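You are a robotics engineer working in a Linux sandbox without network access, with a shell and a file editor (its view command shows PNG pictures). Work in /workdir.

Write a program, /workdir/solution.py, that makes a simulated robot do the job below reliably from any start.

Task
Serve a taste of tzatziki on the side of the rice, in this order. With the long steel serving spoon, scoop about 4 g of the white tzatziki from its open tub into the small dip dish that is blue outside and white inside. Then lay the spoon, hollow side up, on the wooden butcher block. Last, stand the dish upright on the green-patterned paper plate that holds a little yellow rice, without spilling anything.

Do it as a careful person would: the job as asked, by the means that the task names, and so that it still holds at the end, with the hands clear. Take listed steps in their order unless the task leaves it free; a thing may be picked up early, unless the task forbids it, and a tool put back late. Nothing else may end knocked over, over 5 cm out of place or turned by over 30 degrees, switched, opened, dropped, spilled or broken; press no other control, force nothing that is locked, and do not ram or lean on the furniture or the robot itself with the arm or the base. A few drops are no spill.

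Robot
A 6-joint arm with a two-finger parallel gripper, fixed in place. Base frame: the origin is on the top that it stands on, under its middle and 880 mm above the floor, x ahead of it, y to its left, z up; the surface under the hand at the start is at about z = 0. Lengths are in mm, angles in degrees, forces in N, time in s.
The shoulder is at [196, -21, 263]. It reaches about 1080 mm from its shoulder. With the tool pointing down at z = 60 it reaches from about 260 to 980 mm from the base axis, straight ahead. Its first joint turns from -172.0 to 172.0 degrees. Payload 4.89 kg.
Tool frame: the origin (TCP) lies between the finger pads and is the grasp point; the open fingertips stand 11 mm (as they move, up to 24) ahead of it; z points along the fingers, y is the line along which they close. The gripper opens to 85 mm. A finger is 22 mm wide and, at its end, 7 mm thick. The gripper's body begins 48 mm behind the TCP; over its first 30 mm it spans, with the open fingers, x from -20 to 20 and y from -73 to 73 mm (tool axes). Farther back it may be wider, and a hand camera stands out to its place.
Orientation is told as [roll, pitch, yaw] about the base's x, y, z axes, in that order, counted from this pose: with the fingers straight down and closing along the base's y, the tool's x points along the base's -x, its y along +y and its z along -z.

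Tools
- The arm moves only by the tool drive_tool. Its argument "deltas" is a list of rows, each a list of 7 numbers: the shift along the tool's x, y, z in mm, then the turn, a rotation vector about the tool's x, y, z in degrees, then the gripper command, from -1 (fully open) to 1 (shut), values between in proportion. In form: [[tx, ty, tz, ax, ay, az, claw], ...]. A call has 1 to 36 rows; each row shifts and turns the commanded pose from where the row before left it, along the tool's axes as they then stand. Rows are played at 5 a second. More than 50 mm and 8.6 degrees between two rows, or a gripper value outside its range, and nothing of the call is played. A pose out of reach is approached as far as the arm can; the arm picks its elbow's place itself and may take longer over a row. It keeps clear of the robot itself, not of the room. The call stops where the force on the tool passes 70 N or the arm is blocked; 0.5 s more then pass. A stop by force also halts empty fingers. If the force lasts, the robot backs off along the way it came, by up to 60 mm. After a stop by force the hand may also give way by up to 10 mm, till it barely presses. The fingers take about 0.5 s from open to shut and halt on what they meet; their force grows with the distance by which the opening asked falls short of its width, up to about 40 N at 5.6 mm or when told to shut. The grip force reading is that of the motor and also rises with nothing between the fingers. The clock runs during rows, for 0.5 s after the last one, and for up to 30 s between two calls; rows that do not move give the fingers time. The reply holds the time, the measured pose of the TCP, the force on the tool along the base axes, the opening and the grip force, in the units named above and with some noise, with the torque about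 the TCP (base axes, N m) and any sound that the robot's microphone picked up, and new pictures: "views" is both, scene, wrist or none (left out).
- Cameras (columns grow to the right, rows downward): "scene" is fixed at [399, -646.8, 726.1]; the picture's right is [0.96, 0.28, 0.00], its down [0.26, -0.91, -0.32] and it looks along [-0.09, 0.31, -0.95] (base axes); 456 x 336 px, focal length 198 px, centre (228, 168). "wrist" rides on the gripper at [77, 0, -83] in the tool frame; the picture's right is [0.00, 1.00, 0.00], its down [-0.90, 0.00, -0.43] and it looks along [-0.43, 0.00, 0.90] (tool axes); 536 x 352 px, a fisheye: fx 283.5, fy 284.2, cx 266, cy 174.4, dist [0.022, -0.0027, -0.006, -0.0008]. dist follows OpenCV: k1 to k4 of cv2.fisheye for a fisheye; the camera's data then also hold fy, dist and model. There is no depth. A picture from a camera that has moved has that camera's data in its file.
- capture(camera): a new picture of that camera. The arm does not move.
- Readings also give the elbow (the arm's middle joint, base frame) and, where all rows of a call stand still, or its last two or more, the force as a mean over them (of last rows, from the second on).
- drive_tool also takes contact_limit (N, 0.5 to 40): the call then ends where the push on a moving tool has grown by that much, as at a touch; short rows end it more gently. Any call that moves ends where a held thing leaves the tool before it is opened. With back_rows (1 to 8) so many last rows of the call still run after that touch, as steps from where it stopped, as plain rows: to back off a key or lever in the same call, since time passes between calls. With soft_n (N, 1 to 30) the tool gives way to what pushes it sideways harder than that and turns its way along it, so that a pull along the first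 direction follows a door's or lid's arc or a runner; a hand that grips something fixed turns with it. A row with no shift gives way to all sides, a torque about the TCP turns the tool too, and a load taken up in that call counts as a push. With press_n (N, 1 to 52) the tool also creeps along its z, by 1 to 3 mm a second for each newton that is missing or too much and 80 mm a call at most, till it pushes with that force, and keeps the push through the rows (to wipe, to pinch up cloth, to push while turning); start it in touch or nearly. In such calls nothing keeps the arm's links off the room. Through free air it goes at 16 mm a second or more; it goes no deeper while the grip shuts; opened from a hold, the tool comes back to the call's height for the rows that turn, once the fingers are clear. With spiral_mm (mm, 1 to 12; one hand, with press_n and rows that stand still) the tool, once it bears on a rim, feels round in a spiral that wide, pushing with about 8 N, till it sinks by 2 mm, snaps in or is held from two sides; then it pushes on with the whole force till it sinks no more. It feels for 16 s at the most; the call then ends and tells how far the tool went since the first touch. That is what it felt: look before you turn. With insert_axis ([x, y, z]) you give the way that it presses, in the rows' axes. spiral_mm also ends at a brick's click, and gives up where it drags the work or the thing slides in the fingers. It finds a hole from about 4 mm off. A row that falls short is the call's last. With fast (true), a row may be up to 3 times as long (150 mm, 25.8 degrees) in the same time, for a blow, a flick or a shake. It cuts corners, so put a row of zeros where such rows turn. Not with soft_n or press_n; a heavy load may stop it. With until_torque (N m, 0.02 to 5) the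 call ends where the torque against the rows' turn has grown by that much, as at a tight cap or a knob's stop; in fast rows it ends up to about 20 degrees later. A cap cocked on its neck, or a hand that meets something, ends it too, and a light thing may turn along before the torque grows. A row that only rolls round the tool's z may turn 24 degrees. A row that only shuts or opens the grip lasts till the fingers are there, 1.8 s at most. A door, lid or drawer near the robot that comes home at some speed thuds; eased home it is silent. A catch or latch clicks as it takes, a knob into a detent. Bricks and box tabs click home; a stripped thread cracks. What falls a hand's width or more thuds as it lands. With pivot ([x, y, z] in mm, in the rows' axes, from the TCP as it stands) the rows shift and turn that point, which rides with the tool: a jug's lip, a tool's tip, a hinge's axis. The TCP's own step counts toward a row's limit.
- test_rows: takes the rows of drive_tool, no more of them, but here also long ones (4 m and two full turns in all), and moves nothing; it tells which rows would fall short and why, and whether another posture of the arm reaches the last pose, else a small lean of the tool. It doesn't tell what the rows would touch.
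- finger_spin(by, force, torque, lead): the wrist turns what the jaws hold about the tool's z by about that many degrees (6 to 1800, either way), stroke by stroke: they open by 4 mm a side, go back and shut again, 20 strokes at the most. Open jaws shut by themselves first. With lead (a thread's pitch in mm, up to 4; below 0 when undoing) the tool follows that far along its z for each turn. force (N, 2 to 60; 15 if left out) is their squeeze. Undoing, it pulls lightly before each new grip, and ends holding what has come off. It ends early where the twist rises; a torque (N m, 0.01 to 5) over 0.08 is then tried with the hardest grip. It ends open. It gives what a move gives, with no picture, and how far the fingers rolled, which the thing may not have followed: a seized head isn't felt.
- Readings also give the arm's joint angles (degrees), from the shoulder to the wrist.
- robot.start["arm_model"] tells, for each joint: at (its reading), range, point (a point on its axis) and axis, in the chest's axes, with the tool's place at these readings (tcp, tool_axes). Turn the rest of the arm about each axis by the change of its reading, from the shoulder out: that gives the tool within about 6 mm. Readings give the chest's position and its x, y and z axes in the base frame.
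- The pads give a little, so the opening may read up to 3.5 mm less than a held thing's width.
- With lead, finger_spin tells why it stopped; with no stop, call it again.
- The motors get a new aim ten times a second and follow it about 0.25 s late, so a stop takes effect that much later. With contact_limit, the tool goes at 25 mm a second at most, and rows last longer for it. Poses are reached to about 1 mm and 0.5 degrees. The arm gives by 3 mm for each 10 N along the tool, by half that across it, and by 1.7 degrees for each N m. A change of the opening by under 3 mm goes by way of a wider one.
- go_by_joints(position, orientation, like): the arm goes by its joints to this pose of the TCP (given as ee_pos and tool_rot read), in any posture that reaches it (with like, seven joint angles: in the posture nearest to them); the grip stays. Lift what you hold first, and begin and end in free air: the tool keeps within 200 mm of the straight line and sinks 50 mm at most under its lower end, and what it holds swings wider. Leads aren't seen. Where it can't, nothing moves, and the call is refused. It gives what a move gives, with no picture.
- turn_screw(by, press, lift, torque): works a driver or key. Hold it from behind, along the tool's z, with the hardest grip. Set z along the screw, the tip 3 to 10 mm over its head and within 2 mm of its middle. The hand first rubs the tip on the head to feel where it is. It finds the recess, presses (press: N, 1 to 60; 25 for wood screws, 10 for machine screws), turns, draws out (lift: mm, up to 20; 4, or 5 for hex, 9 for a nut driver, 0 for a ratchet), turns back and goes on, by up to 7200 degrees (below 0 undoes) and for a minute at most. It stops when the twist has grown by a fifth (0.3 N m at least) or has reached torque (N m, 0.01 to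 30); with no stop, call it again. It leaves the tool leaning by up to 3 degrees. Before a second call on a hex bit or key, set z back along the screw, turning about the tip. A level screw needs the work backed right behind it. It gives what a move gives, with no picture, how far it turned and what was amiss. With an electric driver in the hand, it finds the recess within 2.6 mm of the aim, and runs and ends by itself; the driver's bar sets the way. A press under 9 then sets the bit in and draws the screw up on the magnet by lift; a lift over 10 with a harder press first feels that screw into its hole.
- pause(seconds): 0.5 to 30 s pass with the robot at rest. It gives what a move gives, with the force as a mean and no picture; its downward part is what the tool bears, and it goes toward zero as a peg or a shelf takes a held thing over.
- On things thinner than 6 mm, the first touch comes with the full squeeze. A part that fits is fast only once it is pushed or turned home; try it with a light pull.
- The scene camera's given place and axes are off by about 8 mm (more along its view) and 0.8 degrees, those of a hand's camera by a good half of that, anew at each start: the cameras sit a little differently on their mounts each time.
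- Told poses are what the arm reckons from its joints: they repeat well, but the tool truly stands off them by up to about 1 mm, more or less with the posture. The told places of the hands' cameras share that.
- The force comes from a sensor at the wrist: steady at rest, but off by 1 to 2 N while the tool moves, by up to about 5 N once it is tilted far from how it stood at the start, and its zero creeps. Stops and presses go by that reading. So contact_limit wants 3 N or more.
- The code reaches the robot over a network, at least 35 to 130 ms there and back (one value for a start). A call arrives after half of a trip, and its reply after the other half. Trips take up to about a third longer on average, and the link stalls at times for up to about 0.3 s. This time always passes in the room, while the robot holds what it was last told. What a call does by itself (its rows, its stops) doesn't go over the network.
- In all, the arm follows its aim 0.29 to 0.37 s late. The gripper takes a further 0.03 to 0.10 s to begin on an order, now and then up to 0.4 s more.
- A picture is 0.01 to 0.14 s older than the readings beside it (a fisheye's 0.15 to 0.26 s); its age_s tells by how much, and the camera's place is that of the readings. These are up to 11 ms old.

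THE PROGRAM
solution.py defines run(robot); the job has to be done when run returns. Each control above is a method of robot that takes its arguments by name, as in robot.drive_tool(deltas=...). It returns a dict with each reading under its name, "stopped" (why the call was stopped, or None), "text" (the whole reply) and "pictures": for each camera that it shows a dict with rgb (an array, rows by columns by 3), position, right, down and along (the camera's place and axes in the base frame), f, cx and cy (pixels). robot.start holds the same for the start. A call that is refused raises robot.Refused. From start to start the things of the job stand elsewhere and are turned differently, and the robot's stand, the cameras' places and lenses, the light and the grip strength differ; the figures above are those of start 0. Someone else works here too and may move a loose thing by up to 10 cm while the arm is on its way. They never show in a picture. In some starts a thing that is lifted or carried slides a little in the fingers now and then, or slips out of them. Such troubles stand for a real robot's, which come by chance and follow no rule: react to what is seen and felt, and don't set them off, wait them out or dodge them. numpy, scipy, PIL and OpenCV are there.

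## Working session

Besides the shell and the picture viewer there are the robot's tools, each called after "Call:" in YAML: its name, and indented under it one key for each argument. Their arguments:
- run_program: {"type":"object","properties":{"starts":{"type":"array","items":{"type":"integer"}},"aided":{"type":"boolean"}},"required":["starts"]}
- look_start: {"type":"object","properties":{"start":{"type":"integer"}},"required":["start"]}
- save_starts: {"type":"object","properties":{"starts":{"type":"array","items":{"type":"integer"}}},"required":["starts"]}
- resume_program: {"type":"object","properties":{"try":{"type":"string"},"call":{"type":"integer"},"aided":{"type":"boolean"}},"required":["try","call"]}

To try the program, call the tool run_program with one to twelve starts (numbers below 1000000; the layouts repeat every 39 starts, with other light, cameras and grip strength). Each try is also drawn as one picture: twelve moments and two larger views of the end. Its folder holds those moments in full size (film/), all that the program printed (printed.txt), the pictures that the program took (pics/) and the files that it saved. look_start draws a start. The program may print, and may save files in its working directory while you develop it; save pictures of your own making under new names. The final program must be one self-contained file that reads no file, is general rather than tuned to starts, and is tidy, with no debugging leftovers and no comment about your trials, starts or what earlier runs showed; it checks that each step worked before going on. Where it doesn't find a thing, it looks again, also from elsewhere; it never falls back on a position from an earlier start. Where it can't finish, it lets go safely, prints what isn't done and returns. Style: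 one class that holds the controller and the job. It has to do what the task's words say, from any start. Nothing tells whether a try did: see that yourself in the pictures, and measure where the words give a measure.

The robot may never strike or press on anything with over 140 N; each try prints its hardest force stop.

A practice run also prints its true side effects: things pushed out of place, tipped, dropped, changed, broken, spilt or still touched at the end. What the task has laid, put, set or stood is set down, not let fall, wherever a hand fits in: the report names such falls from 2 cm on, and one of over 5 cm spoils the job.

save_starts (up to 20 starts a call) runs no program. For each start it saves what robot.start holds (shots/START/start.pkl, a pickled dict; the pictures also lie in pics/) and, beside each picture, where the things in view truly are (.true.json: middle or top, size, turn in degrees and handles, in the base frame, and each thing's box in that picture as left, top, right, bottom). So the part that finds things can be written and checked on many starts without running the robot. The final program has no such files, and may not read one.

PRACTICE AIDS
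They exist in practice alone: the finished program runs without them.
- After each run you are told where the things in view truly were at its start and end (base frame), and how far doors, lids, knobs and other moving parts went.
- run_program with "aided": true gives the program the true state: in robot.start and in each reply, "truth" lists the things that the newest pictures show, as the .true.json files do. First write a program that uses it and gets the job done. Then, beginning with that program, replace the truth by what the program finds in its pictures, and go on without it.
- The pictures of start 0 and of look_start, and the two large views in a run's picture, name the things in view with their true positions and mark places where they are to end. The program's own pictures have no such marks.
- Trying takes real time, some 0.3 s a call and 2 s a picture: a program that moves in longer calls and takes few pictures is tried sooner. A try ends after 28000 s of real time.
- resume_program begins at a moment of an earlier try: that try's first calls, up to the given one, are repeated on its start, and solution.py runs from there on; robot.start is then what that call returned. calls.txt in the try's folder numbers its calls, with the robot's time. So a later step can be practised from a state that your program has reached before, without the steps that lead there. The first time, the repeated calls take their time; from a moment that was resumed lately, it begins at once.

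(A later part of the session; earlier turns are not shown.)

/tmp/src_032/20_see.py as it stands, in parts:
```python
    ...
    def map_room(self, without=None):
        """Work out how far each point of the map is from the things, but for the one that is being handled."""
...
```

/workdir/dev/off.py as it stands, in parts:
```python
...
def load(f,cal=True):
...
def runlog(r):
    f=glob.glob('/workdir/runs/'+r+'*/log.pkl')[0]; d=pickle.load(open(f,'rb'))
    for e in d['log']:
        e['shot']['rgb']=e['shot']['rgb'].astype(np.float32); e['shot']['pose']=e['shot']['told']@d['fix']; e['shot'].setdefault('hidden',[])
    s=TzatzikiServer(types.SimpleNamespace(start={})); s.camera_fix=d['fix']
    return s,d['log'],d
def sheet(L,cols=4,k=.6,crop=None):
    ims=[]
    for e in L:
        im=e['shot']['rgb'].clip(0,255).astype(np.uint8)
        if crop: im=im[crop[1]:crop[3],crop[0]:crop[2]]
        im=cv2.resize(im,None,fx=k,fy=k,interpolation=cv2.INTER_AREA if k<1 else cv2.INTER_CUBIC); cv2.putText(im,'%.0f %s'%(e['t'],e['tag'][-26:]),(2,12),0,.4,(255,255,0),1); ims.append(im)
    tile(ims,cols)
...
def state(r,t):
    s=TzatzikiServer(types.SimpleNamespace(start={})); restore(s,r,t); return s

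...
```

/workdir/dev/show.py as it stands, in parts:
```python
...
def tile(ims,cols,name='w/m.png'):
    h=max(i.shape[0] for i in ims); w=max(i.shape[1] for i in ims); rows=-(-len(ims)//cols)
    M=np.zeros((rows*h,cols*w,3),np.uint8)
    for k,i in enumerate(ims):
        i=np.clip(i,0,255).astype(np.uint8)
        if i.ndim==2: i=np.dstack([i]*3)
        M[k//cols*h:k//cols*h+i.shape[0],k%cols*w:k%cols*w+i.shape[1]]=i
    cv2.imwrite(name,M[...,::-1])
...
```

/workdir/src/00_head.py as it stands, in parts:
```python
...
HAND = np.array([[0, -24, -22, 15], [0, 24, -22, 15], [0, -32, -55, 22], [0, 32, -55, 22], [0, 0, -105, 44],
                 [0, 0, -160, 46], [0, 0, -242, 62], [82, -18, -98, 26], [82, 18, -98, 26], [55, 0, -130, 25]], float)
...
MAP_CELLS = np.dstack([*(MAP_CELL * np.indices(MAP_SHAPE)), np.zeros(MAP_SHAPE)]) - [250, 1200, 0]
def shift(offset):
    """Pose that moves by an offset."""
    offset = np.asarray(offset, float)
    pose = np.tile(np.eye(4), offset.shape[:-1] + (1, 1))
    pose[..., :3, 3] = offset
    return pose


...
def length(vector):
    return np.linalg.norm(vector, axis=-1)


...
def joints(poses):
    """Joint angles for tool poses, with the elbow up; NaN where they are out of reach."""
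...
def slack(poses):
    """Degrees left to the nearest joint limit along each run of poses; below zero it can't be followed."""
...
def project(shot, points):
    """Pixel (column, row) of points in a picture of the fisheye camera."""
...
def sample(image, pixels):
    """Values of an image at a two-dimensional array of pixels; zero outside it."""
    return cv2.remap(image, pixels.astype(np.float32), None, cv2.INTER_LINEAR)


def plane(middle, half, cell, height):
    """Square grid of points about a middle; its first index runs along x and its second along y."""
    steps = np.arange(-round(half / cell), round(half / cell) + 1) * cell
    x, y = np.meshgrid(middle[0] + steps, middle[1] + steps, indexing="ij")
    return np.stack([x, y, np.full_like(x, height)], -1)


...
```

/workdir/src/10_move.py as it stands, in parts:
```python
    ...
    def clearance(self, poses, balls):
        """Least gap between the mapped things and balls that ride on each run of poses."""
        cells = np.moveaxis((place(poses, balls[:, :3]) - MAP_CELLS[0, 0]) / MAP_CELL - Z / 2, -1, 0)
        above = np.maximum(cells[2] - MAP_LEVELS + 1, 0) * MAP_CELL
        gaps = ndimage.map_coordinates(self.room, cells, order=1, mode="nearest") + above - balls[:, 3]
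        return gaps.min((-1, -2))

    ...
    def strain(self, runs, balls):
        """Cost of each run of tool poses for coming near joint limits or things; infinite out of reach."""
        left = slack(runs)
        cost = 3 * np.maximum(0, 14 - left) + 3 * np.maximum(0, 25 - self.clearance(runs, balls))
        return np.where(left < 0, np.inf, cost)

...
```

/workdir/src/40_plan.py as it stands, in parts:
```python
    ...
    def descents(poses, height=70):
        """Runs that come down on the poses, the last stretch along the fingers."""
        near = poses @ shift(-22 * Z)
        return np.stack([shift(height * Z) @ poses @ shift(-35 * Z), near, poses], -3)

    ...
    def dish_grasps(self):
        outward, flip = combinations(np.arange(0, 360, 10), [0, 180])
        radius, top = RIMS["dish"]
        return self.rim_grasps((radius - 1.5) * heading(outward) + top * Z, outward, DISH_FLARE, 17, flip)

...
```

```bash
cd /workdir; cat > dev/tr.sh <<'E'
# compact trace: sh dev/tr.sh run_dir
grep -v "stays.*True\|fit_camera\|shows_blue_rim () -> True\| locate (tub\| locate (plate" runs/$1/trace.txt | sed 's/ () ->//; s/ \[[0-9]*\]//; s/  */ /g; s/RuntimeError//' | cut -c1-150
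E
for s in 82 112 79; do echo == $s; sh dev/tr.sh 033_start$s; done
```

```text
== 82
58.5 locate (dish) -> (,) ([481.4, 834.0, 0.0],0.82) w 85.1 
92.4 locate_spoon (<934 537 0|-51>,0.50,-2.02) w 85.1 
92.4 plan_fetch (<85 -38 29|-7>,12.00,<860 510 0|-30>) w 85.1 
118.5 take (spoon,12.00) -> w 3.2 
129.9 set_down w 14.8 
129.9 move_spoon w 14.8 
138.4 locate_spoon (<863 513 0|-32>,0.45,-2.32) w 14.8 
159.4 take (spoon,30) -> w 11.5 
160.9 take_spoon w 11.5 
167.3 refit_grasp ([1.0, -0.1, -0.3, 0.9, -0.1, 0.6],0.62) w 11.5 
176.3 refit_grasp ([1.0, 0.1, 0.2, 0.9, -0.1, 1.0],0.57) w 11.5 
176.3 weigh_load 4.25 (22.50,0.81) w 11.5 
176.3 scoop (4.00) -> w 11.5 
186.9 refit_grasp ([-1.9, -0.3, -0.5, 0.2, -0.3, 1.1],0.72) w 11.5 
189.0 refit_grasp ([-0.1, 0.1, 0.0, 0.1, -0.2, 1.0],0.61) w 11.5 
189.0 weigh_load 4.51 (23.00,0.84) w 11.5 
201.4 refit_grasp ([-0.4, 0.1, -0.4, 4.3, 0.0, -1.3],0.66) w 11.5 
201.4 weigh_load 0.00 (32.00,0.53) w 11.5 
201.4 pour (130.00,20.00) w 11.5 
218.9 set_down w 30.4 
228.0 locate_spoon (<412 549 60|-90>,0.62,-0.99) w 85.1 
240.8 locate (dish) -> (,) ([481.8, 834.1, 0.0],0.78) w 85.1 
240.8 shows_dollop True (31.00,0.77) w 85.1 
255.7 take !! ('the dish is not where it was seen')
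270.1 locate (dish) -> (,) ([481.0, 834.6, 0.0],0.80) w 85.1 
270.1 shows_dollop True (31.00,0.77) w 85.1 
282.9 take !! ('the dish is not where it was seen')
295.7 locate (dish) -> (,) ([481.3, 834.6, 0.0],0.79) w 84.8 
295.7 shows_dollop True (31.00,0.74) w 84.8 
308.6 take !! ('the dish is not where it was seen')
321.6 locate (dish) -> (,) ([481.3, 834.5, 0.0],0.81) w 84.8 
321.6 shows_dollop True (30.50,0.75) w 84.8 
334.7 take !! ('the dish is not where it was seen')
350.4 locate (dish) -> (,) ([480.9, 834.5, 0.0],0.81) w 85.1 
350.4 shows_dollop True (30.50,0.77) w 85.1 
364.8 take !! ('the dish is not where it was seen')
378.0 locate (dish) -> (,) ([481.4, 834.3, 0.0],0.79) w 85.1 
378.0 shows_dollop True (31.00,0.75) w 85.1 
391.3 take !! ('the dish is not where it was seen')
407.1 locate (dish) -> (,) ([480.8, 834.2, 0.0],0.81) w 85.1 
407.1 shows_dollop True (30.50,0.75) w 85.1 
421.3 take !! ('the dish is not where it was seen')
434.5 locate (dish) -> (,) ([481.3, 834.4, 0.0],0.79) w 84.8 
434.5 shows_dollop True (31.00,0.75) w 84.8 
447.8 take !! ('the dish is not where it was seen')
== 112
58.1 locate (dish) -> (,) ([480.6, 834.4, 0.0],0.82) w 85.2 
96.9 locate_spoon (<974 532 0|-179>,0.52,-0.46) w 85.2 
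96.9 plan_fetch (<101 38 29|-7>,12.00,<620 330 0|-150>) w 85.2 
117.8 take (spoon,12.00) -> w 2.8 
119.2 move_spoon !! ('the spoon slipped out of the fingers')
119.2 take_spoon !! ('the spoon slipped out of the fingers')
130.2 locate_spoon (<975 534 0|-174>,0.53,-1.08) w 85.2 
130.2 plan_fetch (<101 38 29|-7>,12.00,<620 330 0|-150>) w 85.2 
151.3 take (spoon,12.00) -> w 3.2 
164.8 set_down w 14.8 
164.8 move_spoon w 14.8 
172.7 locate_spoon (<611 340 0|-142>,0.46,-1.22) w 14.8 
193.8 take (spoon,30) -> w 11.2 
195.3 take_spoon w 11.2 
202.8 refit_grasp ([0.3, 0.3, -0.0, 0.7, 0.6, -0.0],0.68) w 11.2 
211.6 refit_grasp ([0.1, 0.1, 0.0, -0.1, 0.1, -0.9],0.58) w 11.2 
211.6 weigh_load 4.00 (22.00,0.79) w 11.2 
211.6 scoop (4.00) -> w 11.2 
222.9 refit_grasp ([-0.0, -0.0, -0.0, 0.1, -0.1, -0.1],0.73) w 11.2 
225.0 refit_grasp ([-0.3, -0.0, -0.1, 0.1, -0.2, -0.4],0.60) w 11.2 
225.0 weigh_load 4.00 (22.00,0.83) w 11.2 
237.3 refit_grasp ([1.0, 0.1, 0.5, 3.7, -0.2, 1.1],0.69) w 11.2 
237.3 weigh_load 0.00 (33.50,0.59) w 11.2 
237.3 pour (110.00,20.00) w 11.2 
253.0 set_down w 30.8 
262.7 locate_spoon (<440 480 60|75>,0.62,0.20) w 85.2 
275.5 locate (dish) -> (,) ([480.7, 834.8, 0.0],0.81) w 85.2 
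275.5 shows_dollop True (27.50,0.78) w 85.2 
289.7 take !! ('the dish is not where it was seen')
306.5 locate (dish) -> (,) ([480.7, 835.1, 0.0],0.81) w 84.8 
306.5 shows_dollop True (27.50,0.78) w 84.8 
321.0 take !! ('the dish is not where it was seen')
335.3 locate (dish) -> (,) ([480.7, 834.7, 0.0],0.81) w 84.8 
335.3 shows_dollop True (28.00,0.79) w 84.8 
351.2 take (dish,20) -> w 8.8 
366.9 set_down w 16.0 
== 79
53.0 locate (dish) -> (,) ([310.9, -236.0, 0.0],0.80) w 85.2 
88.8 locate_spoon (<343 278 0|120>,0.53,1.95) w 85.2 
109.7 take (spoon,30) -> w 11.6 
111.2 take_spoon !! ('the spoon slipped out of the fingers')
119.6 locate_spoon (<346 268 0|119>,0.52,1.62) w 0.0 
140.7 take (spoon,30) -> w 11.6 
142.2 take_spoon !! ('the spoon slipped out of the fingers')
150.7 locate_spoon (<348 260 0|119>,0.52,0.04) w 0.0 
170.7 take !! ('the spoon slipped out of the fingers')
170.7 take_spoon !! ('the spoon slipped out of the fingers')
178.8 locate_spoon (<350 256 0|119>,0.52,-1.39) w 0.0 
198.9 take (spoon,30) -> w 11.6 
200.3 take_spoon w 11.6 
211.4 refit_grasp ([-0.6, 0.6, -0.9, 4.1, -0.2, 0.5],0.67) w 11.2 
220.3 refit_grasp ([-0.0, 0.0, -0.2, 0.0, -0.2, 0.5],0.65) w 11.2 
220.3 weigh_load 4.51 (23.00,0.80) w 11.2 
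220.3 scoop (4.00) -> w 11.2 
226.0 refit_grasp ([-0.3, -0.0, -0.1, 0.1, 0.2, -0.7],0.61) w 11.2 
228.0 refit_grasp ([-0.1, 0.1, -0.0, 0.2, 0.2, 0.7],0.59) w 11.2 
228.0 weigh_load 4.25 (22.50,0.78) w 11.2 
240.0 refit_grasp ([-0.3, 0.2, 0.0, 0.1, -0.2, -0.9],0.59) w 11.2 
240.0 weigh_load 0.00 (24.50,0.45) w 11.2 
240.0 pour (110.00,-20.00) w 11.2 
254.9 set_down w 30.8 
263.3 locate_spoon (<645 -123 60|44>,0.59,-0.08) w 85.2 
276.2 locate (dish) -> (,) ([310.6, -236.5, 0.0],0.82) w 85.2 
276.2 shows_dollop True (30.50,0.81) w 85.2 
292.0 take (dish,20) -> w 10.0 
307.0 set_down w 30.0 
```

```bash
cd /workdir; for s in 42 97 76 119 78; do echo == $s; sh dev/tr.sh 033_start$s | grep -v "refit_grasp (\[-\?0\.., -\?0\.., -\?0\.., -\?[01]\..,"; done; tail -qn1 runs/033_*/trace.txt | cut -c1-40
```

```text
== 42
56.2 locate (dish) -> (,) ([908.2, 320.2, 0.0],0.84) w 85.2 
92.2 locate_spoon (<1016 -269 0|-12>,0.58,0.81) w 85.2 
114.1 take (spoon,30) -> w 11.7 
115.7 take_spoon w 11.7 
121.7 refit_grasp ([-0.6, -0.9, 0.4, 7.8, 0.3, 0.7],0.66) w 11.7 
130.9 refit_grasp ([1.1, -0.4, 0.7, 8.0, -0.2, -0.3],0.54) w 11.7 
130.9 weigh_load 11.00 (32.00,0.78) w 11.7 
130.9 scoop (4.00) -> w 11.7 
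148.3 set_down w 31.2 
148.3 put_back w 31.2 
155.5 locate_spoon (<1016 -272 0|-12>,0.59,-0.64) w 31.2 
176.3 take (spoon,30) -> w 11.7 
177.8 take_spoon w 11.7 
183.9 refit_grasp ([-3.5, -0.5, -0.2, 18.3, -0.2, 6.5],0.46) w 11.7 
193.1 refit_grasp ([3.6, 0.2, -0.2, 1.2, 0.3, -3.0],0.54) w 11.1 
193.1 weigh_load 4.00 (22.00,0.79) w 11.1 
193.1 scoop (4.00) -> w 11.1 
200.0 weigh_load 3.31 (20.50,0.77) w 11.7 
212.8 weigh_load 0.00 (37.50,0.65) w 11.7 
212.8 pour (40.00,-35.00) w 11.7 
227.5 set_down w 30.3 
236.4 locate_spoon (<675 52 60|45>,0.67,-0.17) w 85.2 
249.1 locate (dish) -> (,) ([908.7, 320.3, 0.0],0.69) w 85.2 
249.1 shows_dollop True (30.00,0.83) w 85.2 
268.3 take (dish,20) -> w 8.1 
286.8 set_down w 16.8 
== 97
53.8 locate (dish) -> (,) ([858.6, -439.5, 0.0],0.83) w 85.1 
92.7 locate_spoon (<491 -954 0|-170>,0.44,-0.53) w 85.1 
92.7 plan_fetch (<85 -38 29|-7>,12.00,<470 -840 0|-135>) w 85.1 
116.1 take (spoon,12.00) -> w 3.2 
127.4 set_down w 14.7 
127.4 move_spoon w 14.7 
136.8 locate_spoon (<472 -845 0|-139>,0.44,-1.36) w 14.7 
157.7 take (spoon,30) -> w 11.5 
159.1 take_spoon w 11.5 
174.2 weigh_load 3.76 (21.50,0.82) w 11.5 
174.2 scoop (4.00) -> w 11.5 
187.4 refit_grasp ([4.6, -0.0, 1.7, 1.8, -0.1, -0.7],0.61) w 11.5 
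187.4 weigh_load 4.00 (22.00,0.85) w 11.5 
199.7 refit_grasp ([-5.3, 0.1, -0.5, -1.3, 0.2, 0.2],0.67) w 11.5 
199.7 weigh_load 11.95 (33.00,0.64) w 11.5 
212.1 weigh_load 11.00 (32.00,0.66) w 11.5 
212.1 pour (40.00,20.00) w 11.5 
229.1 set_down w 30.7 
237.7 locate_spoon (<533 -421 60|180>,0.57,1.38) w 85.1 
249.4 locate (dish) -> (,) ([858.9, -439.8, 0.0],0.77) w 85.1 
249.4 shows_dollop True (28.50,0.76) w 85.1 
267.6 take (dish,20) -> w 9.9 
284.5 set_down w 16.0 
== 76
55.9 locate (dish) -> (,) ([1105.0, 47.1, 0.0],0.73) w 85.2 
109.8 look_again (0) -> (,,,) w 85.2 
140.8 locate_spoon (<911 -656 0|-155>,0.57,-1.41) w 85.2 
140.8 plan_fetch (<85 -38 29|173>,12.00,<590 -540 0|-30>) w 85.2 
168.7 take (spoon,12.00) -> w 3.1 
183.5 set_down w 14.9 
183.5 move_spoon w 14.9 
190.7 locate_spoon (<598 -530 2|-36>,0.48,12.15) w 14.9 
190.7 plan_fetch (<-9 0 33|180>,28.00,<620 -510 0|0>) w 14.9 
211.5 take (spoon,28.00) -> w 11.5 
223.9 set_down w 31.7 
223.9 move_spoon w 31.7 
230.7 locate_spoon (<622 -510 0|1>,0.56,0.38) w 31.7 
251.6 take (spoon,30) -> w 11.5 
253.1 take_spoon w 11.5 
269.2 weigh_load 4.00 (22.00,0.80) w 11.5 
269.2 scoop (4.00) -> w 11.5 
275.2 weigh_load 4.00 (22.00,0.81) w 11.5 
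287.7 weigh_load 0.00 (35.50,0.65) w 11.5 
287.7 pour (40.00,35.00) w 11.5 
304.2 set_down w 31.2 
313.0 locate_spoon (<682 -241 60|46>,0.67,-0.48) w 85.2 
326.6 locate (dish) -> (,) ([1104.6, 47.7, 0.0],0.82) w 85.2 
326.6 shows_dollop True (30.50,0.73) w 85.2 
345.6 take (dish,20) -> w 10.3 
363.8 set_down w 30.5 
== 119
55.9 locate (dish) -> (,) ([223.3, -381.4, 0.0],0.79) w 85.1 
92.0 locate_spoon (<583 221 0|82>,0.47,-2.04) w 85.1 
115.1 take (spoon,30) -> w 11.2 
117.1 take_spoon !! ('the spoon slipped out of the fingers')
128.1 locate_spoon (<582 214 0|81>,0.57,-2.48) w 85.1 
149.2 take (spoon,30) -> w 11.7 
150.7 take_spoon w 11.7 
157.9 refit_grasp ([1.0, -0.4, -0.3, 1.0, -0.2, 2.5],0.63) w 11.7 
166.9 refit_grasp ([0.5, -0.4, -0.2, 6.3, -0.5, -1.7],0.60) w 11.7 
166.9 weigh_load 10.54 (31.50,0.82) w 11.7 
176.6 weigh_load 1.55 (15.50,0.68) w 11.7 
186.4 refit_grasp ([-0.2, 0.0, -0.6, 2.6, 0.0, 1.0],0.59) w 11.7 
186.4 weigh_load 4.51 (23.00,0.78) w 11.7 
186.4 scoop (4.00) -> w 11.7 
191.9 refit_grasp ([0.0, 0.3, -2.4, 6.8, 0.0, 0.9],0.62) w 11.7 
194.0 weigh_load 4.25 (22.50,0.74) w 11.7 
206.2 refit_grasp ([5.0, -0.3, -0.1, 4.3, -0.4, 2.7],0.62) w 11.7 
206.2 weigh_load 0.00 (29.50,0.50) w 11.7 
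206.2 pour (90.00,-20.00) w 11.7 
223.9 set_down w 31.2 
232.3 locate_spoon (<680 -121 60|45>,0.57,-0.03) w 85.1 
246.8 locate (dish) -> (,) ([223.4, -381.6, 0.0],0.83) w 85.1 
246.8 shows_dollop True (28.50,0.77) w 85.1 
263.7 take (dish,20) -> w 5.3 
282.4 set_down w 16.7 
== 78
58.9 locate (dish) -> (,) ([842.2, -656.9, 0.0],0.82) w 85.2 
99.3 locate_spoon (<444 -831 0|167>,0.53,-1.58) w 85.2 
99.3 plan_fetch (<-9 0 29|180>,28.00,<440 -750 0|-30>) w 85.2 
121.1 take (spoon,28.00) -> w 11.5 
136.9 set_down w 31.7 
136.9 move_spoon w 31.7 
143.9 locate_spoon (<439 -750 0|-29>,0.53,3.45) w 31.7 
168.8 take (spoon,30) -> w 11.5 
170.3 take_spoon w 11.5 
184.1 weigh_load 3.31 (20.50,0.79) w 11.5 
184.1 scoop (4.00) -> w 11.5 
189.9 weigh_load 3.31 (20.50,0.78) w 11.5 
201.9 weigh_load 0.00 (37.00,0.53) w 11.5 
201.9 pour (350.00,35.00) w 11.5 
217.3 set_down w 31.2 
225.8 locate_spoon (<500 -421 60|1>,0.65,-1.85) w 85.2 
238.0 locate (dish) -> (,) ([841.7, -656.9, 0.0],0.81) w 85.2 
238.0 shows_dollop True (28.50,0.78) w 85.2 
252.3 take (dish,20) -> w 9.6 
268.9 set_down w 29.5 
366.9 [1851] shows_blue_rim () -> True 0
282.4 [975] shows_blue_rim () -> True 0.
286.8 [997] shows_blue_rim () -> True 0.
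363.8 [926] shows_blue_rim () -> True 0.
268.9 [707] shows_blue_rim () -> True 0.
307.0 [830] shows_blue_rim () -> True 0.
447.8 take !! RuntimeError('the dish is 
284.5 [776] shows_blue_rim () -> True 0.
```

```bash
cd /workdir; grep -n "take\|stays (dish" runs/033_start82/trace.txt | sed -n '12,22p' | cut -c1-170; grep "stays (dish\|take" runs/033_start112/trace.txt | tail -11| cut -c1-170; cat > /tmp/b.py <<'E'
exec(open('dev/off.py').read())
ims=[]
for r,t0,n in (('033_start82',236,6),('033_start112',272,6)):
    s,L,d=runlog(r)
    E=[e for e in L if e['t']>t0][:n]; ims+=E
    for e in E: print(r,e['t'],e['tag'],e['tool'][:3,3],'z',e['tool'][:3,2],'x',e['tool'][:3,0])
sheet(ims,4,.7)
E
python /tmp/b.py
```

```text
50:282.9 take !! RuntimeError('the dish is not where it was seen')
55:299.9 [645]  stays (dish) -> True (0.81,0.00) w 19.6 
56:304.4 [654]  stays (dish) -> True (0.69,1.50) w 19.6 
57:308.6 take !! RuntimeError('the dish is not where it was seen')
62:325.9 [695]  stays (dish) -> True (0.81,0.00) w 19.6 
63:330.3 [703]  stays (dish) -> True (0.68,1.50) w 19.6 
64:334.7 take !! RuntimeError('the dish is not where it was seen')
69:355.9 [754]  stays (dish) -> True (0.81,0.00) w 20.3 
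70:360.3 [763]  stays (dish) -> True (0.68,1.50) w 20.3 
71:364.8 take !! RuntimeError('the dish is not where it was seen')
76:382.6 [807]  stays (dish) -> True (0.81,0.00) w 20.0 
237.3 [577]  stays (dish) -> True (0.63,0.00) w 11.2 
281.2 [670]  stays (dish) -> True (0.80,0.00) w 20.4 
285.6 [679]  stays (dish) -> True (0.69,0.00) w 20.4 
289.7 take !! RuntimeError('the dish is not where it was seen')
311.9 [728]  stays (dish) -> True (0.80,0.00) w 19.6 
316.4 [743]  stays (dish) -> True (0.66,0.00) w 19.6 
321.0 take !! RuntimeError('the dish is not where it was seen')
341.4 [1294]  stays (dish) -> True (0.81,0.00) w 20.4 
345.8 [1380]  stays (dish) -> True (0.70,0.00) w 20.4 
347.8 [1415]  stays (dish) -> True (0.61,0.00) w 20.4 
351.2 [1475] take (dish,20) ->   w 8.8 
033_start82 237.9 locate [480.8 780.9 171. ] z [ 0.    0.25 -0.97] x [-0.    0.97  0.25]
033_start82 240.8 locate [454.9 827.3 178.9] z [ 0.26  0.   -0.97] x [-0.84  0.5  -0.22]
033_start82 246.5 take [510.3 784.  138.5] z [-0.21  0.37 -0.91] x [-0.87 -0.5  -0.  ]
033_start82 250.9 take [507.9 787.6  56.1] z [-0.22  0.36 -0.91] x [-0.87 -0.5   0.01]
033_start82 261.7 locate [237.5 656.4 314.1] z [-0.18 -0.18 -0.97] x [-0.68 -0.68  0.26]
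033_start82 264.4 locate [201.7 550.2 310. ] z [ 0.    0.26 -0.97] x [ 0.   -0.97 -0.26]
033_start112 272.5 locate [480.9 783.7 171.9] z [ 0.    0.26 -0.97] x [-0.    0.97  0.26]
033_start112 275.5 locate [453.1 827.4 179.4] z [ 0.25 -0.01 -0.97] x [-0.84  0.5  -0.22]
033_start112 281.2 take [518.3 790.  138.1] z [-0.27  0.33 -0.9 ] x [-0.76 -0.64 -0.  ]
033_start112 285.6 take [514.6 795.2  56.7] z [-0.26  0.32 -0.91] x [-0.77 -0.64 -0.01]
033_start112 296.1 locate [200.  670.7 314.5] z [-0.   -0.26 -0.97] x [ 0.   -0.97  0.26]
033_start112 298.6 locate [153.9 572.6 309.4] z [ 0.18  0.19 -0.97] x [-0.68 -0.68 -0.26]
```

View /workdir/w/m.png

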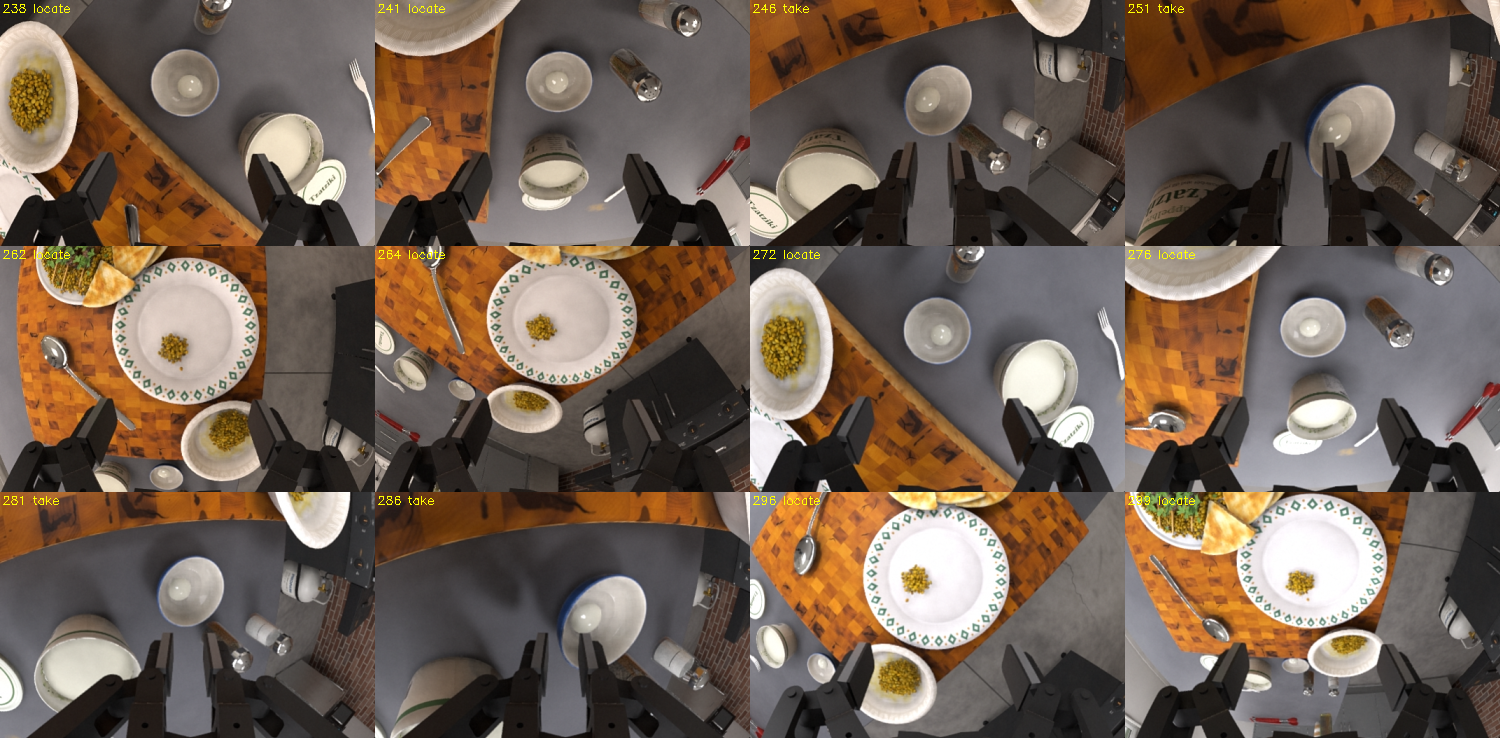

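View /workdir/runs/033_start112/film.png

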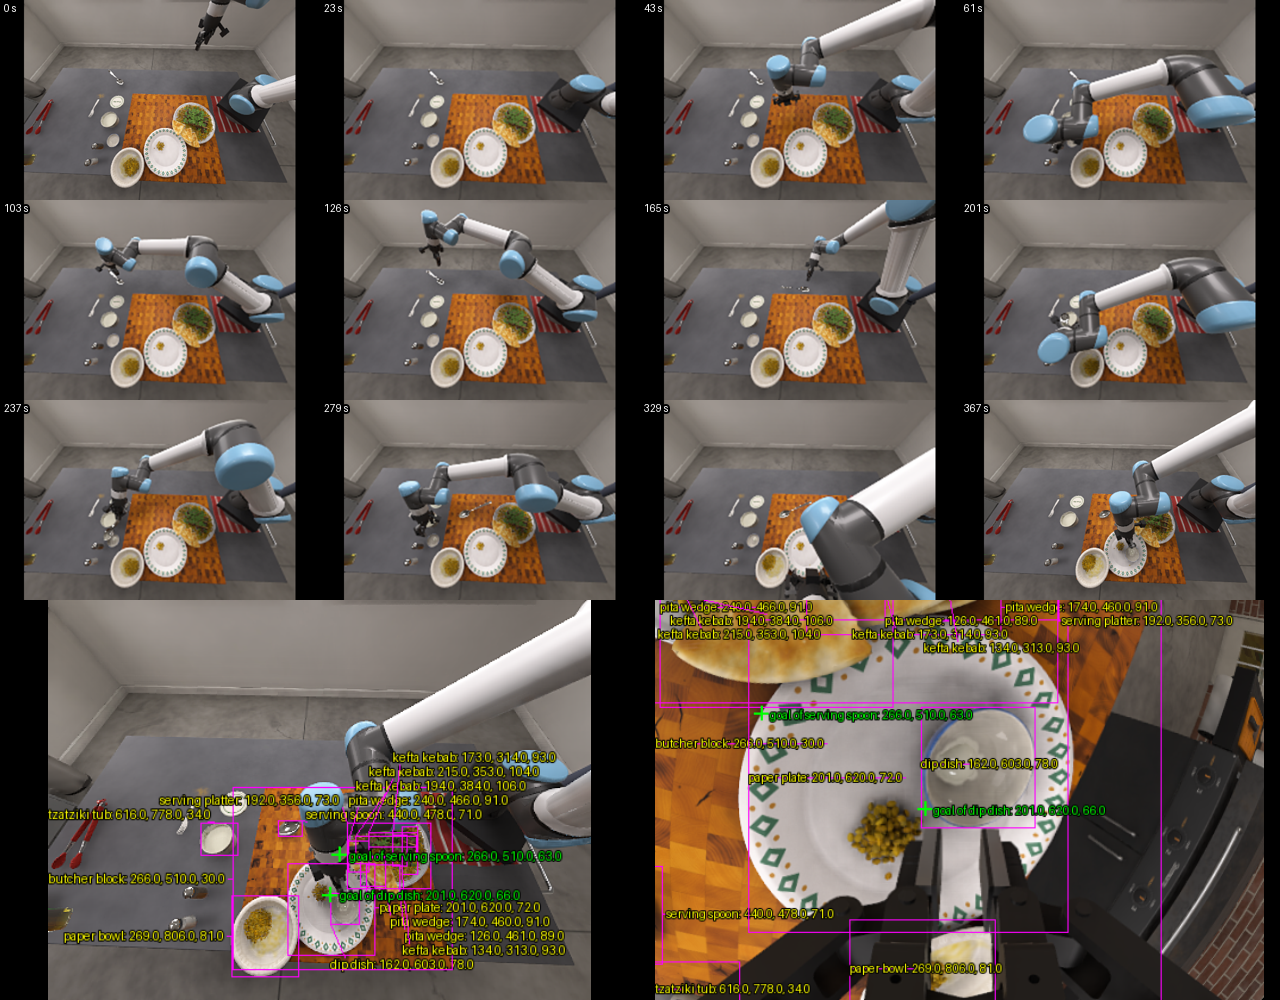

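```bash
cd /workdir; ls runs/033_start112/film; awk '$2>318 && $2<345' runs/033_start112/calls.txt | cut -c1-100 | head -30; cat > /tmp/b.py <<'E'
exec(open('dev/off.py').read())
s,L,d=runlog('033_start112')
E=[e for e in L if e['t']>316]
for e in E: print(e['t'],e['tag'],e['tool'][:3,3],'z',e['tool'][:3,2],'x',e['tool'][:3,0],joints(e['tool']))
sheet(E,4,.7)
for r,t in (('033_start82',241),('033_start112',276)):
    s=state(r,t); s.map_room('dish'); g=s.dish_grasps(); runs=s.descents(shift(s.where['dish'])@g)
    cs=np.vstack([HAND, [[50, 0, -40, 30]]])
    print(np.column_stack([np.arange(0,360,10),slack(runs).reshape(-1,2),s.clearance(runs,cs).reshape(-1,2),s.strain(runs,cs).reshape(-1,2)]).round(0))
E
python /tmp/b.py
```

```text
00_0s.png
01_23s.png
02_43s.png
03_61s.png
04_103s.png
05_126s.png
06_165s.png
07_201s.png
08_237s.png
09_279s.png
10_329s.png
11_367s.png
182 318.1 s drive_tool
183 321.0 s drive_tool
184 322.7 s drive_tool
185 324.4 s drive_tool
186 324.5 s test_rows
187 327.3 s drive_tool
188 327.4 s capture
189 327.5 s test_rows
190 329.2 s drive_tool
191 329.3 s capture
192 329.6 s test_rows
193 332.3 s drive_tool
194 332.4 s capture
195 332.6 s test_rows
196 335.3 s drive_tool
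197 335.4 s capture
198 336.7 s test_rows
199 339.7 s drive_tool
200 341.4 s drive_tool
201 341.5 s capture
316.4 take [428.  843.2  57.1] z [ 0.41 -0.08 -0.91] x [ 0.18  0.98 -0.  ] [ 64.18  76.59  27.67 111.13 113.78 162.89]
327.3 locate [238.4 582.1 314.7] z [-0.19  0.19 -0.96] x [-0.68  0.68  0.26] [ 54.11  13.26  96.51 112.15  74.88  99.41]
329.2 locate [152.6 668.9 309.1] z [ 0.18 -0.19 -0.97] x [-0.68  0.69 -0.26] [ 75.35  30.9   69.56  92.56 102.91 121.46]
332.3 locate [480.9 783.3 172.1] z [-0.    0.26 -0.97] x [-0.01  0.97  0.26] [ 50.5   55.9   51.15 118.46  80.51 141.14]
335.3 locate [452.7 828.7 178.8] z [ 0.26  0.   -0.97] x [-0.83  0.5  -0.22] [ 59.69  66.98  27.5  102.38 103.    89.09]
341.4 take [517.8 789.4 138.1] z [-0.27  0.33 -0.91] x [-0.76 -0.64 -0.  ] [ 44.94  66.16  35.85 104.46  65.11   5.33]
345.8 take [514.2 794.5  56.5] z [-0.28  0.32 -0.91] x [-0.76 -0.64  0.01] [ 45.33  71.93  36.28 110.24  65.07   5.77]
347.8 take [508.7 801.2  36.2] z [-0.27  0.32 -0.91] x [-0.76 -0.64 -0.  ] [ 45.9   73.63  36.07 112.49  65.15   6.4 ]
356.9  [222.2 581.5 190.5] z [-0.4   0.15 -0.91] x [-0.35 -0.94 -0.  ] [ 51.87  23.68 101.97 117.63  66.14 -19.68]
366.9  [219.7 581.9 186.9] z [-0.4   0.14 -0.91] x [-0.34 -0.94 -0.  ] [ 52.12  24.02 102.04 117.84  66.2  -19.94]
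[[  0. -90. -90. -14.  -1.  inf  inf]
 [ 10. -90. -90. -14. -14.  inf  inf]
 [ 20. -90. -90. -10. -26.  inf  inf]
 [ 30. -90. -90.  -1. -33.  inf  inf]
 [ 40. -90. -90.   8. -31.  inf  inf]
 [ 50. -90. -90.  -3. -20.  inf  inf]
 [ 60. -90. -90. -17. -17.  inf  inf]
 [ 70. -90. -90. -27. -27.  inf  inf]
 [ 80. -90. -90. -25. -25.  inf  inf]
 [ 90. -90. -90. -15.  -9.  inf  inf]
 [100. -90. -90. -27.   1.  inf  inf]
 [110. -90. -90. -33.   6.  inf  inf]
 [120. -90. -90. -30.  -8.  inf  inf]
 [130. -90. -90. -16. -23.  inf  inf]
 [140. -90. -90. -18. -18.  inf  inf]
 [150. -90. -90.  -9. -25.  inf  inf]
 [160. -90. -90.  -3. -26.  inf  inf]
 [170.  10.  18. -12. -17. 122. 126.]
 [180.  21.  31. -24. -24. 148. 148.]
 [190.  33.  35. -27. -27. 156. 156.]
 [200.  37.  37. -22. -22. 142. 142.]
 [210.  39.  39. -19. -16. 131. 123.]
 [220.  41.  41. -24. -17. 147. 126.]
 [230.  41.  41. -26. -17. 154. 127.]
 [240.  42.  42. -18. -16. 129. 122.]
 [250.  42.  42. -17. -11. 126. 108.]
 [260.  42.  42. -17.  -9. 127. 103.]
 [270.  41.  41. -17.  -7. 127.  95.]
 [280.  40.  33. -17. -14. 126. 116.]
 [290.  38.  21. -16. -15. 122. 119.]
 [300.  35.  10. -13. -10. 115. 119.]
 [310.  27.  -2. -11. -11. 109.  inf]
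 [320.   9.  -2. -17. -17. 139.  inf]
 [330. -90. -90. -18. -18.  inf  inf]
 [340. -90. -90. -13. -13.  inf  inf]
 [350. -90. -90.  -7.  -3.  inf  inf]]
[[  0. -90. -90. -14.  -9.  inf  inf]
 [ 10. -90. -90. -21. -15.  inf  inf]
 [ 20. -90. -90. -21. -27.  inf  inf]
 [ 30. -90. -90. -16. -33.  inf  inf]
 [ 40. -90. -90.  -7. -30.  inf  inf]
 [ 50. -90. -90.  -4. -16.  inf  inf]
 [ 60. -90. -90. -18. -18.  inf  inf]
 [ 70. -90. -90. -27. -27.  inf  inf]
 [ 80. -90. -90. -24. -24.  inf  inf]
 [ 90. -90. -90. -16.  -8.  inf  inf]
 [100. -90. -90. -28.   5.  inf  inf]
 [110. -90. -90. -34.  11.  inf  inf]
 [120. -90. -90. -29.   8.  inf  inf]
 [130. -90. -90. -15.  -6.  inf  inf]
 [140. -90. -90.  -6. -22.  inf  inf]
 [150. -90. -90.   7. -24.  inf  inf]
 [160. -90. -90.  11. -16.  inf  inf]
 [170.  10.  18.  -3. -15.  96. 120.]
 [180.  21.  31. -12. -16. 110. 123.]
 [190.  33.  35. -22. -22. 142. 142.]
 [200.  37.  37. -24. -24. 147. 147.]
 [210.  39.  39. -10. -13. 105. 115.]
 [220.  41.  41. -27. -11. 156. 108.]
 [230.  41.  41. -16. -11. 124. 107.]
 [240.  42.  42. -14.  -9. 117. 103.]
 [250.  42.  42. -15.  -9. 121. 103.]
 [260.  42.  42. -16.  -8. 123.  99.]
 [270.  41.  41. -16.  -4. 123.  88.]
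 [280.  40.  33. -15. -14. 120. 116.]
 [290.  38.  21. -13. -20. 115. 136.]
 [300.  35.  10.  -9. -21. 102. 150.]
 [310.  27.  -2.  -7. -16.  96.  inf]
 [320.   9.  -2. -16. -16. 137.  inf]
 [330. -90. -90. -19. -19.  inf  inf]
 [340. -90. -90. -19. -19.  inf  inf]
 [350. -90. -90. -17. -17.  inf  inf]]
```

View /workdir/w/m.png

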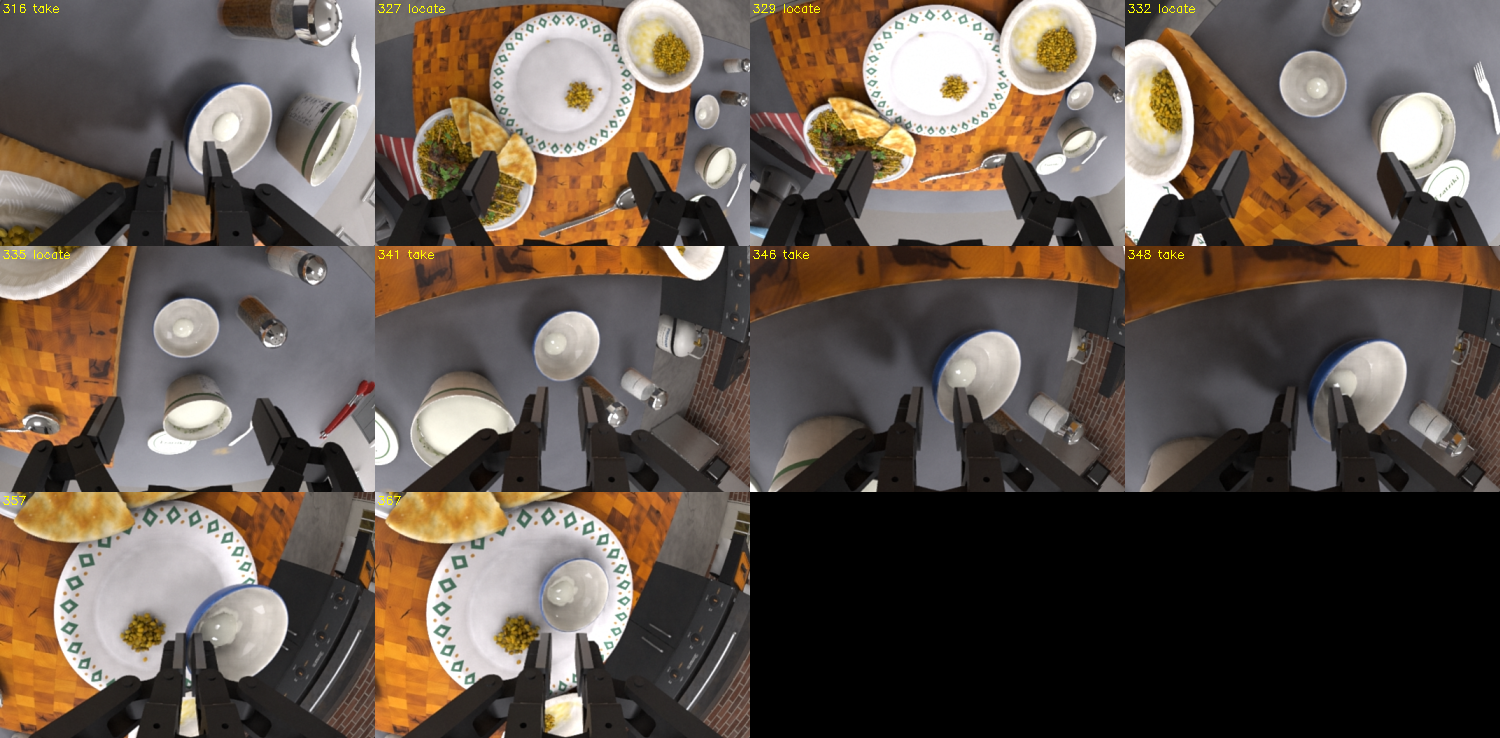

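```bash
cd /workdir; cat > /tmp/b.py <<'E'
exec(open('dev/off.py').read())
ims=[]
for r,t in (('033_start82',241),('033_start112',276),('033_start119',247),('033_start79',277),('033_start42',250),('033_start97',250)):
    s=state(r,t); s.map_room('dish'); c=s.where['dish']
    i,j=((c-MAP_CELLS[0,0])[:2]/10).round().astype(int)
    h=s.relief[i-22:i+23,j-22:j+23]
    im=cv2.applyColorMap(np.clip(h*255/180,0,255).astype(np.uint8),cv2.COLORMAP_TURBO)[...,::-1]; im=cv2.resize(im,(405,405),interpolation=0)
    cv2.circle(im,(202,202),38,(255,255,255),1)
    for a in range(0,45,2):
        for b in range(0,45,2):
            if h[a,b]>0: cv2.putText(im,'%d'%(h[a,b]/10),(b*9,a*9+8),0,.28,(0,0,0) if h[a,b]>40 else (255,255,255),1)
    g=plane(c,225,10/9,0)[:405,:405]
    sh=min(s.shots,key=lambda x:length(x['pose'][:2,3]-c[:2])-.3*x['pose'][2,3])
    v=sample(sh['rgb'],project(sh,g)).clip(0,255).astype(np.uint8)
    ims+=[im,v]
tile(ims,4)
E
python /tmp/b.py; python - <<'E'
import json,glob
d=json.load(open(sorted(glob.glob('/workdir/shots/4/pics/*scene*.true.json')+glob.glob('/workdir/shots/4/*scene*.true.json'))[0]))
for x in (d if isinstance(d,list) else d.get('things',d)): print({k:x[k] for k in x if k in('name','centre','middle','size','yaw')})
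E
```

```text
{'name': 'tzatziki tub', 'centre': [606.0, 749.0, 34.0], 'size': [110.0, 110.0, 67.0], 'yaw': -52.0}
{'name': 'dip dish', 'centre': [481.0, 834.0, 15.0], 'size': [85.0, 83.0, 30.0], 'yaw': 45.0}
{'name': 'butcher block', 'centre': [266.0, 510.0, 30.0], 'size': [602.0, 555.0, 60.0], 'yaw': 45.0}
{'name': 'paper plate', 'centre': [202.0, 619.0, 73.0], 'size': [256.0, 256.0, 23.0], 'yaw': 45.0}
{'name': 'pita wedge', 'centre': [126.0, 461.0, 89.0]}
{'name': 'pita wedge', 'centre': [174.0, 460.0, 91.0]}
{'name': 'kefta kebab', 'centre': [193.0, 384.0, 106.0], 'size': [199.0, 33.0, 29.0], 'yaw': 25.0}
{'name': 'pita wedge', 'centre': [241.0, 466.0, 91.0]}
{'name': 'kefta kebab', 'centre': [134.0, 313.0, 93.0], 'size': [200.0, 32.0, 28.0], 'yaw': -65.0}
{'name': 'kefta kebab', 'centre': [173.0, 315.0, 93.0], 'size': [200.0, 31.0, 28.0], 'yaw': -65.0}
{'name': 'kefta kebab', 'centre': [213.0, 353.0, 105.0], 'size': [199.0, 32.0, 28.0], 'yaw': 25.0}
{'name': 'serving platter', 'centre': [192.0, 356.0, 73.0], 'size': [281.0, 281.0, 26.0], 'yaw': 45.0}
```

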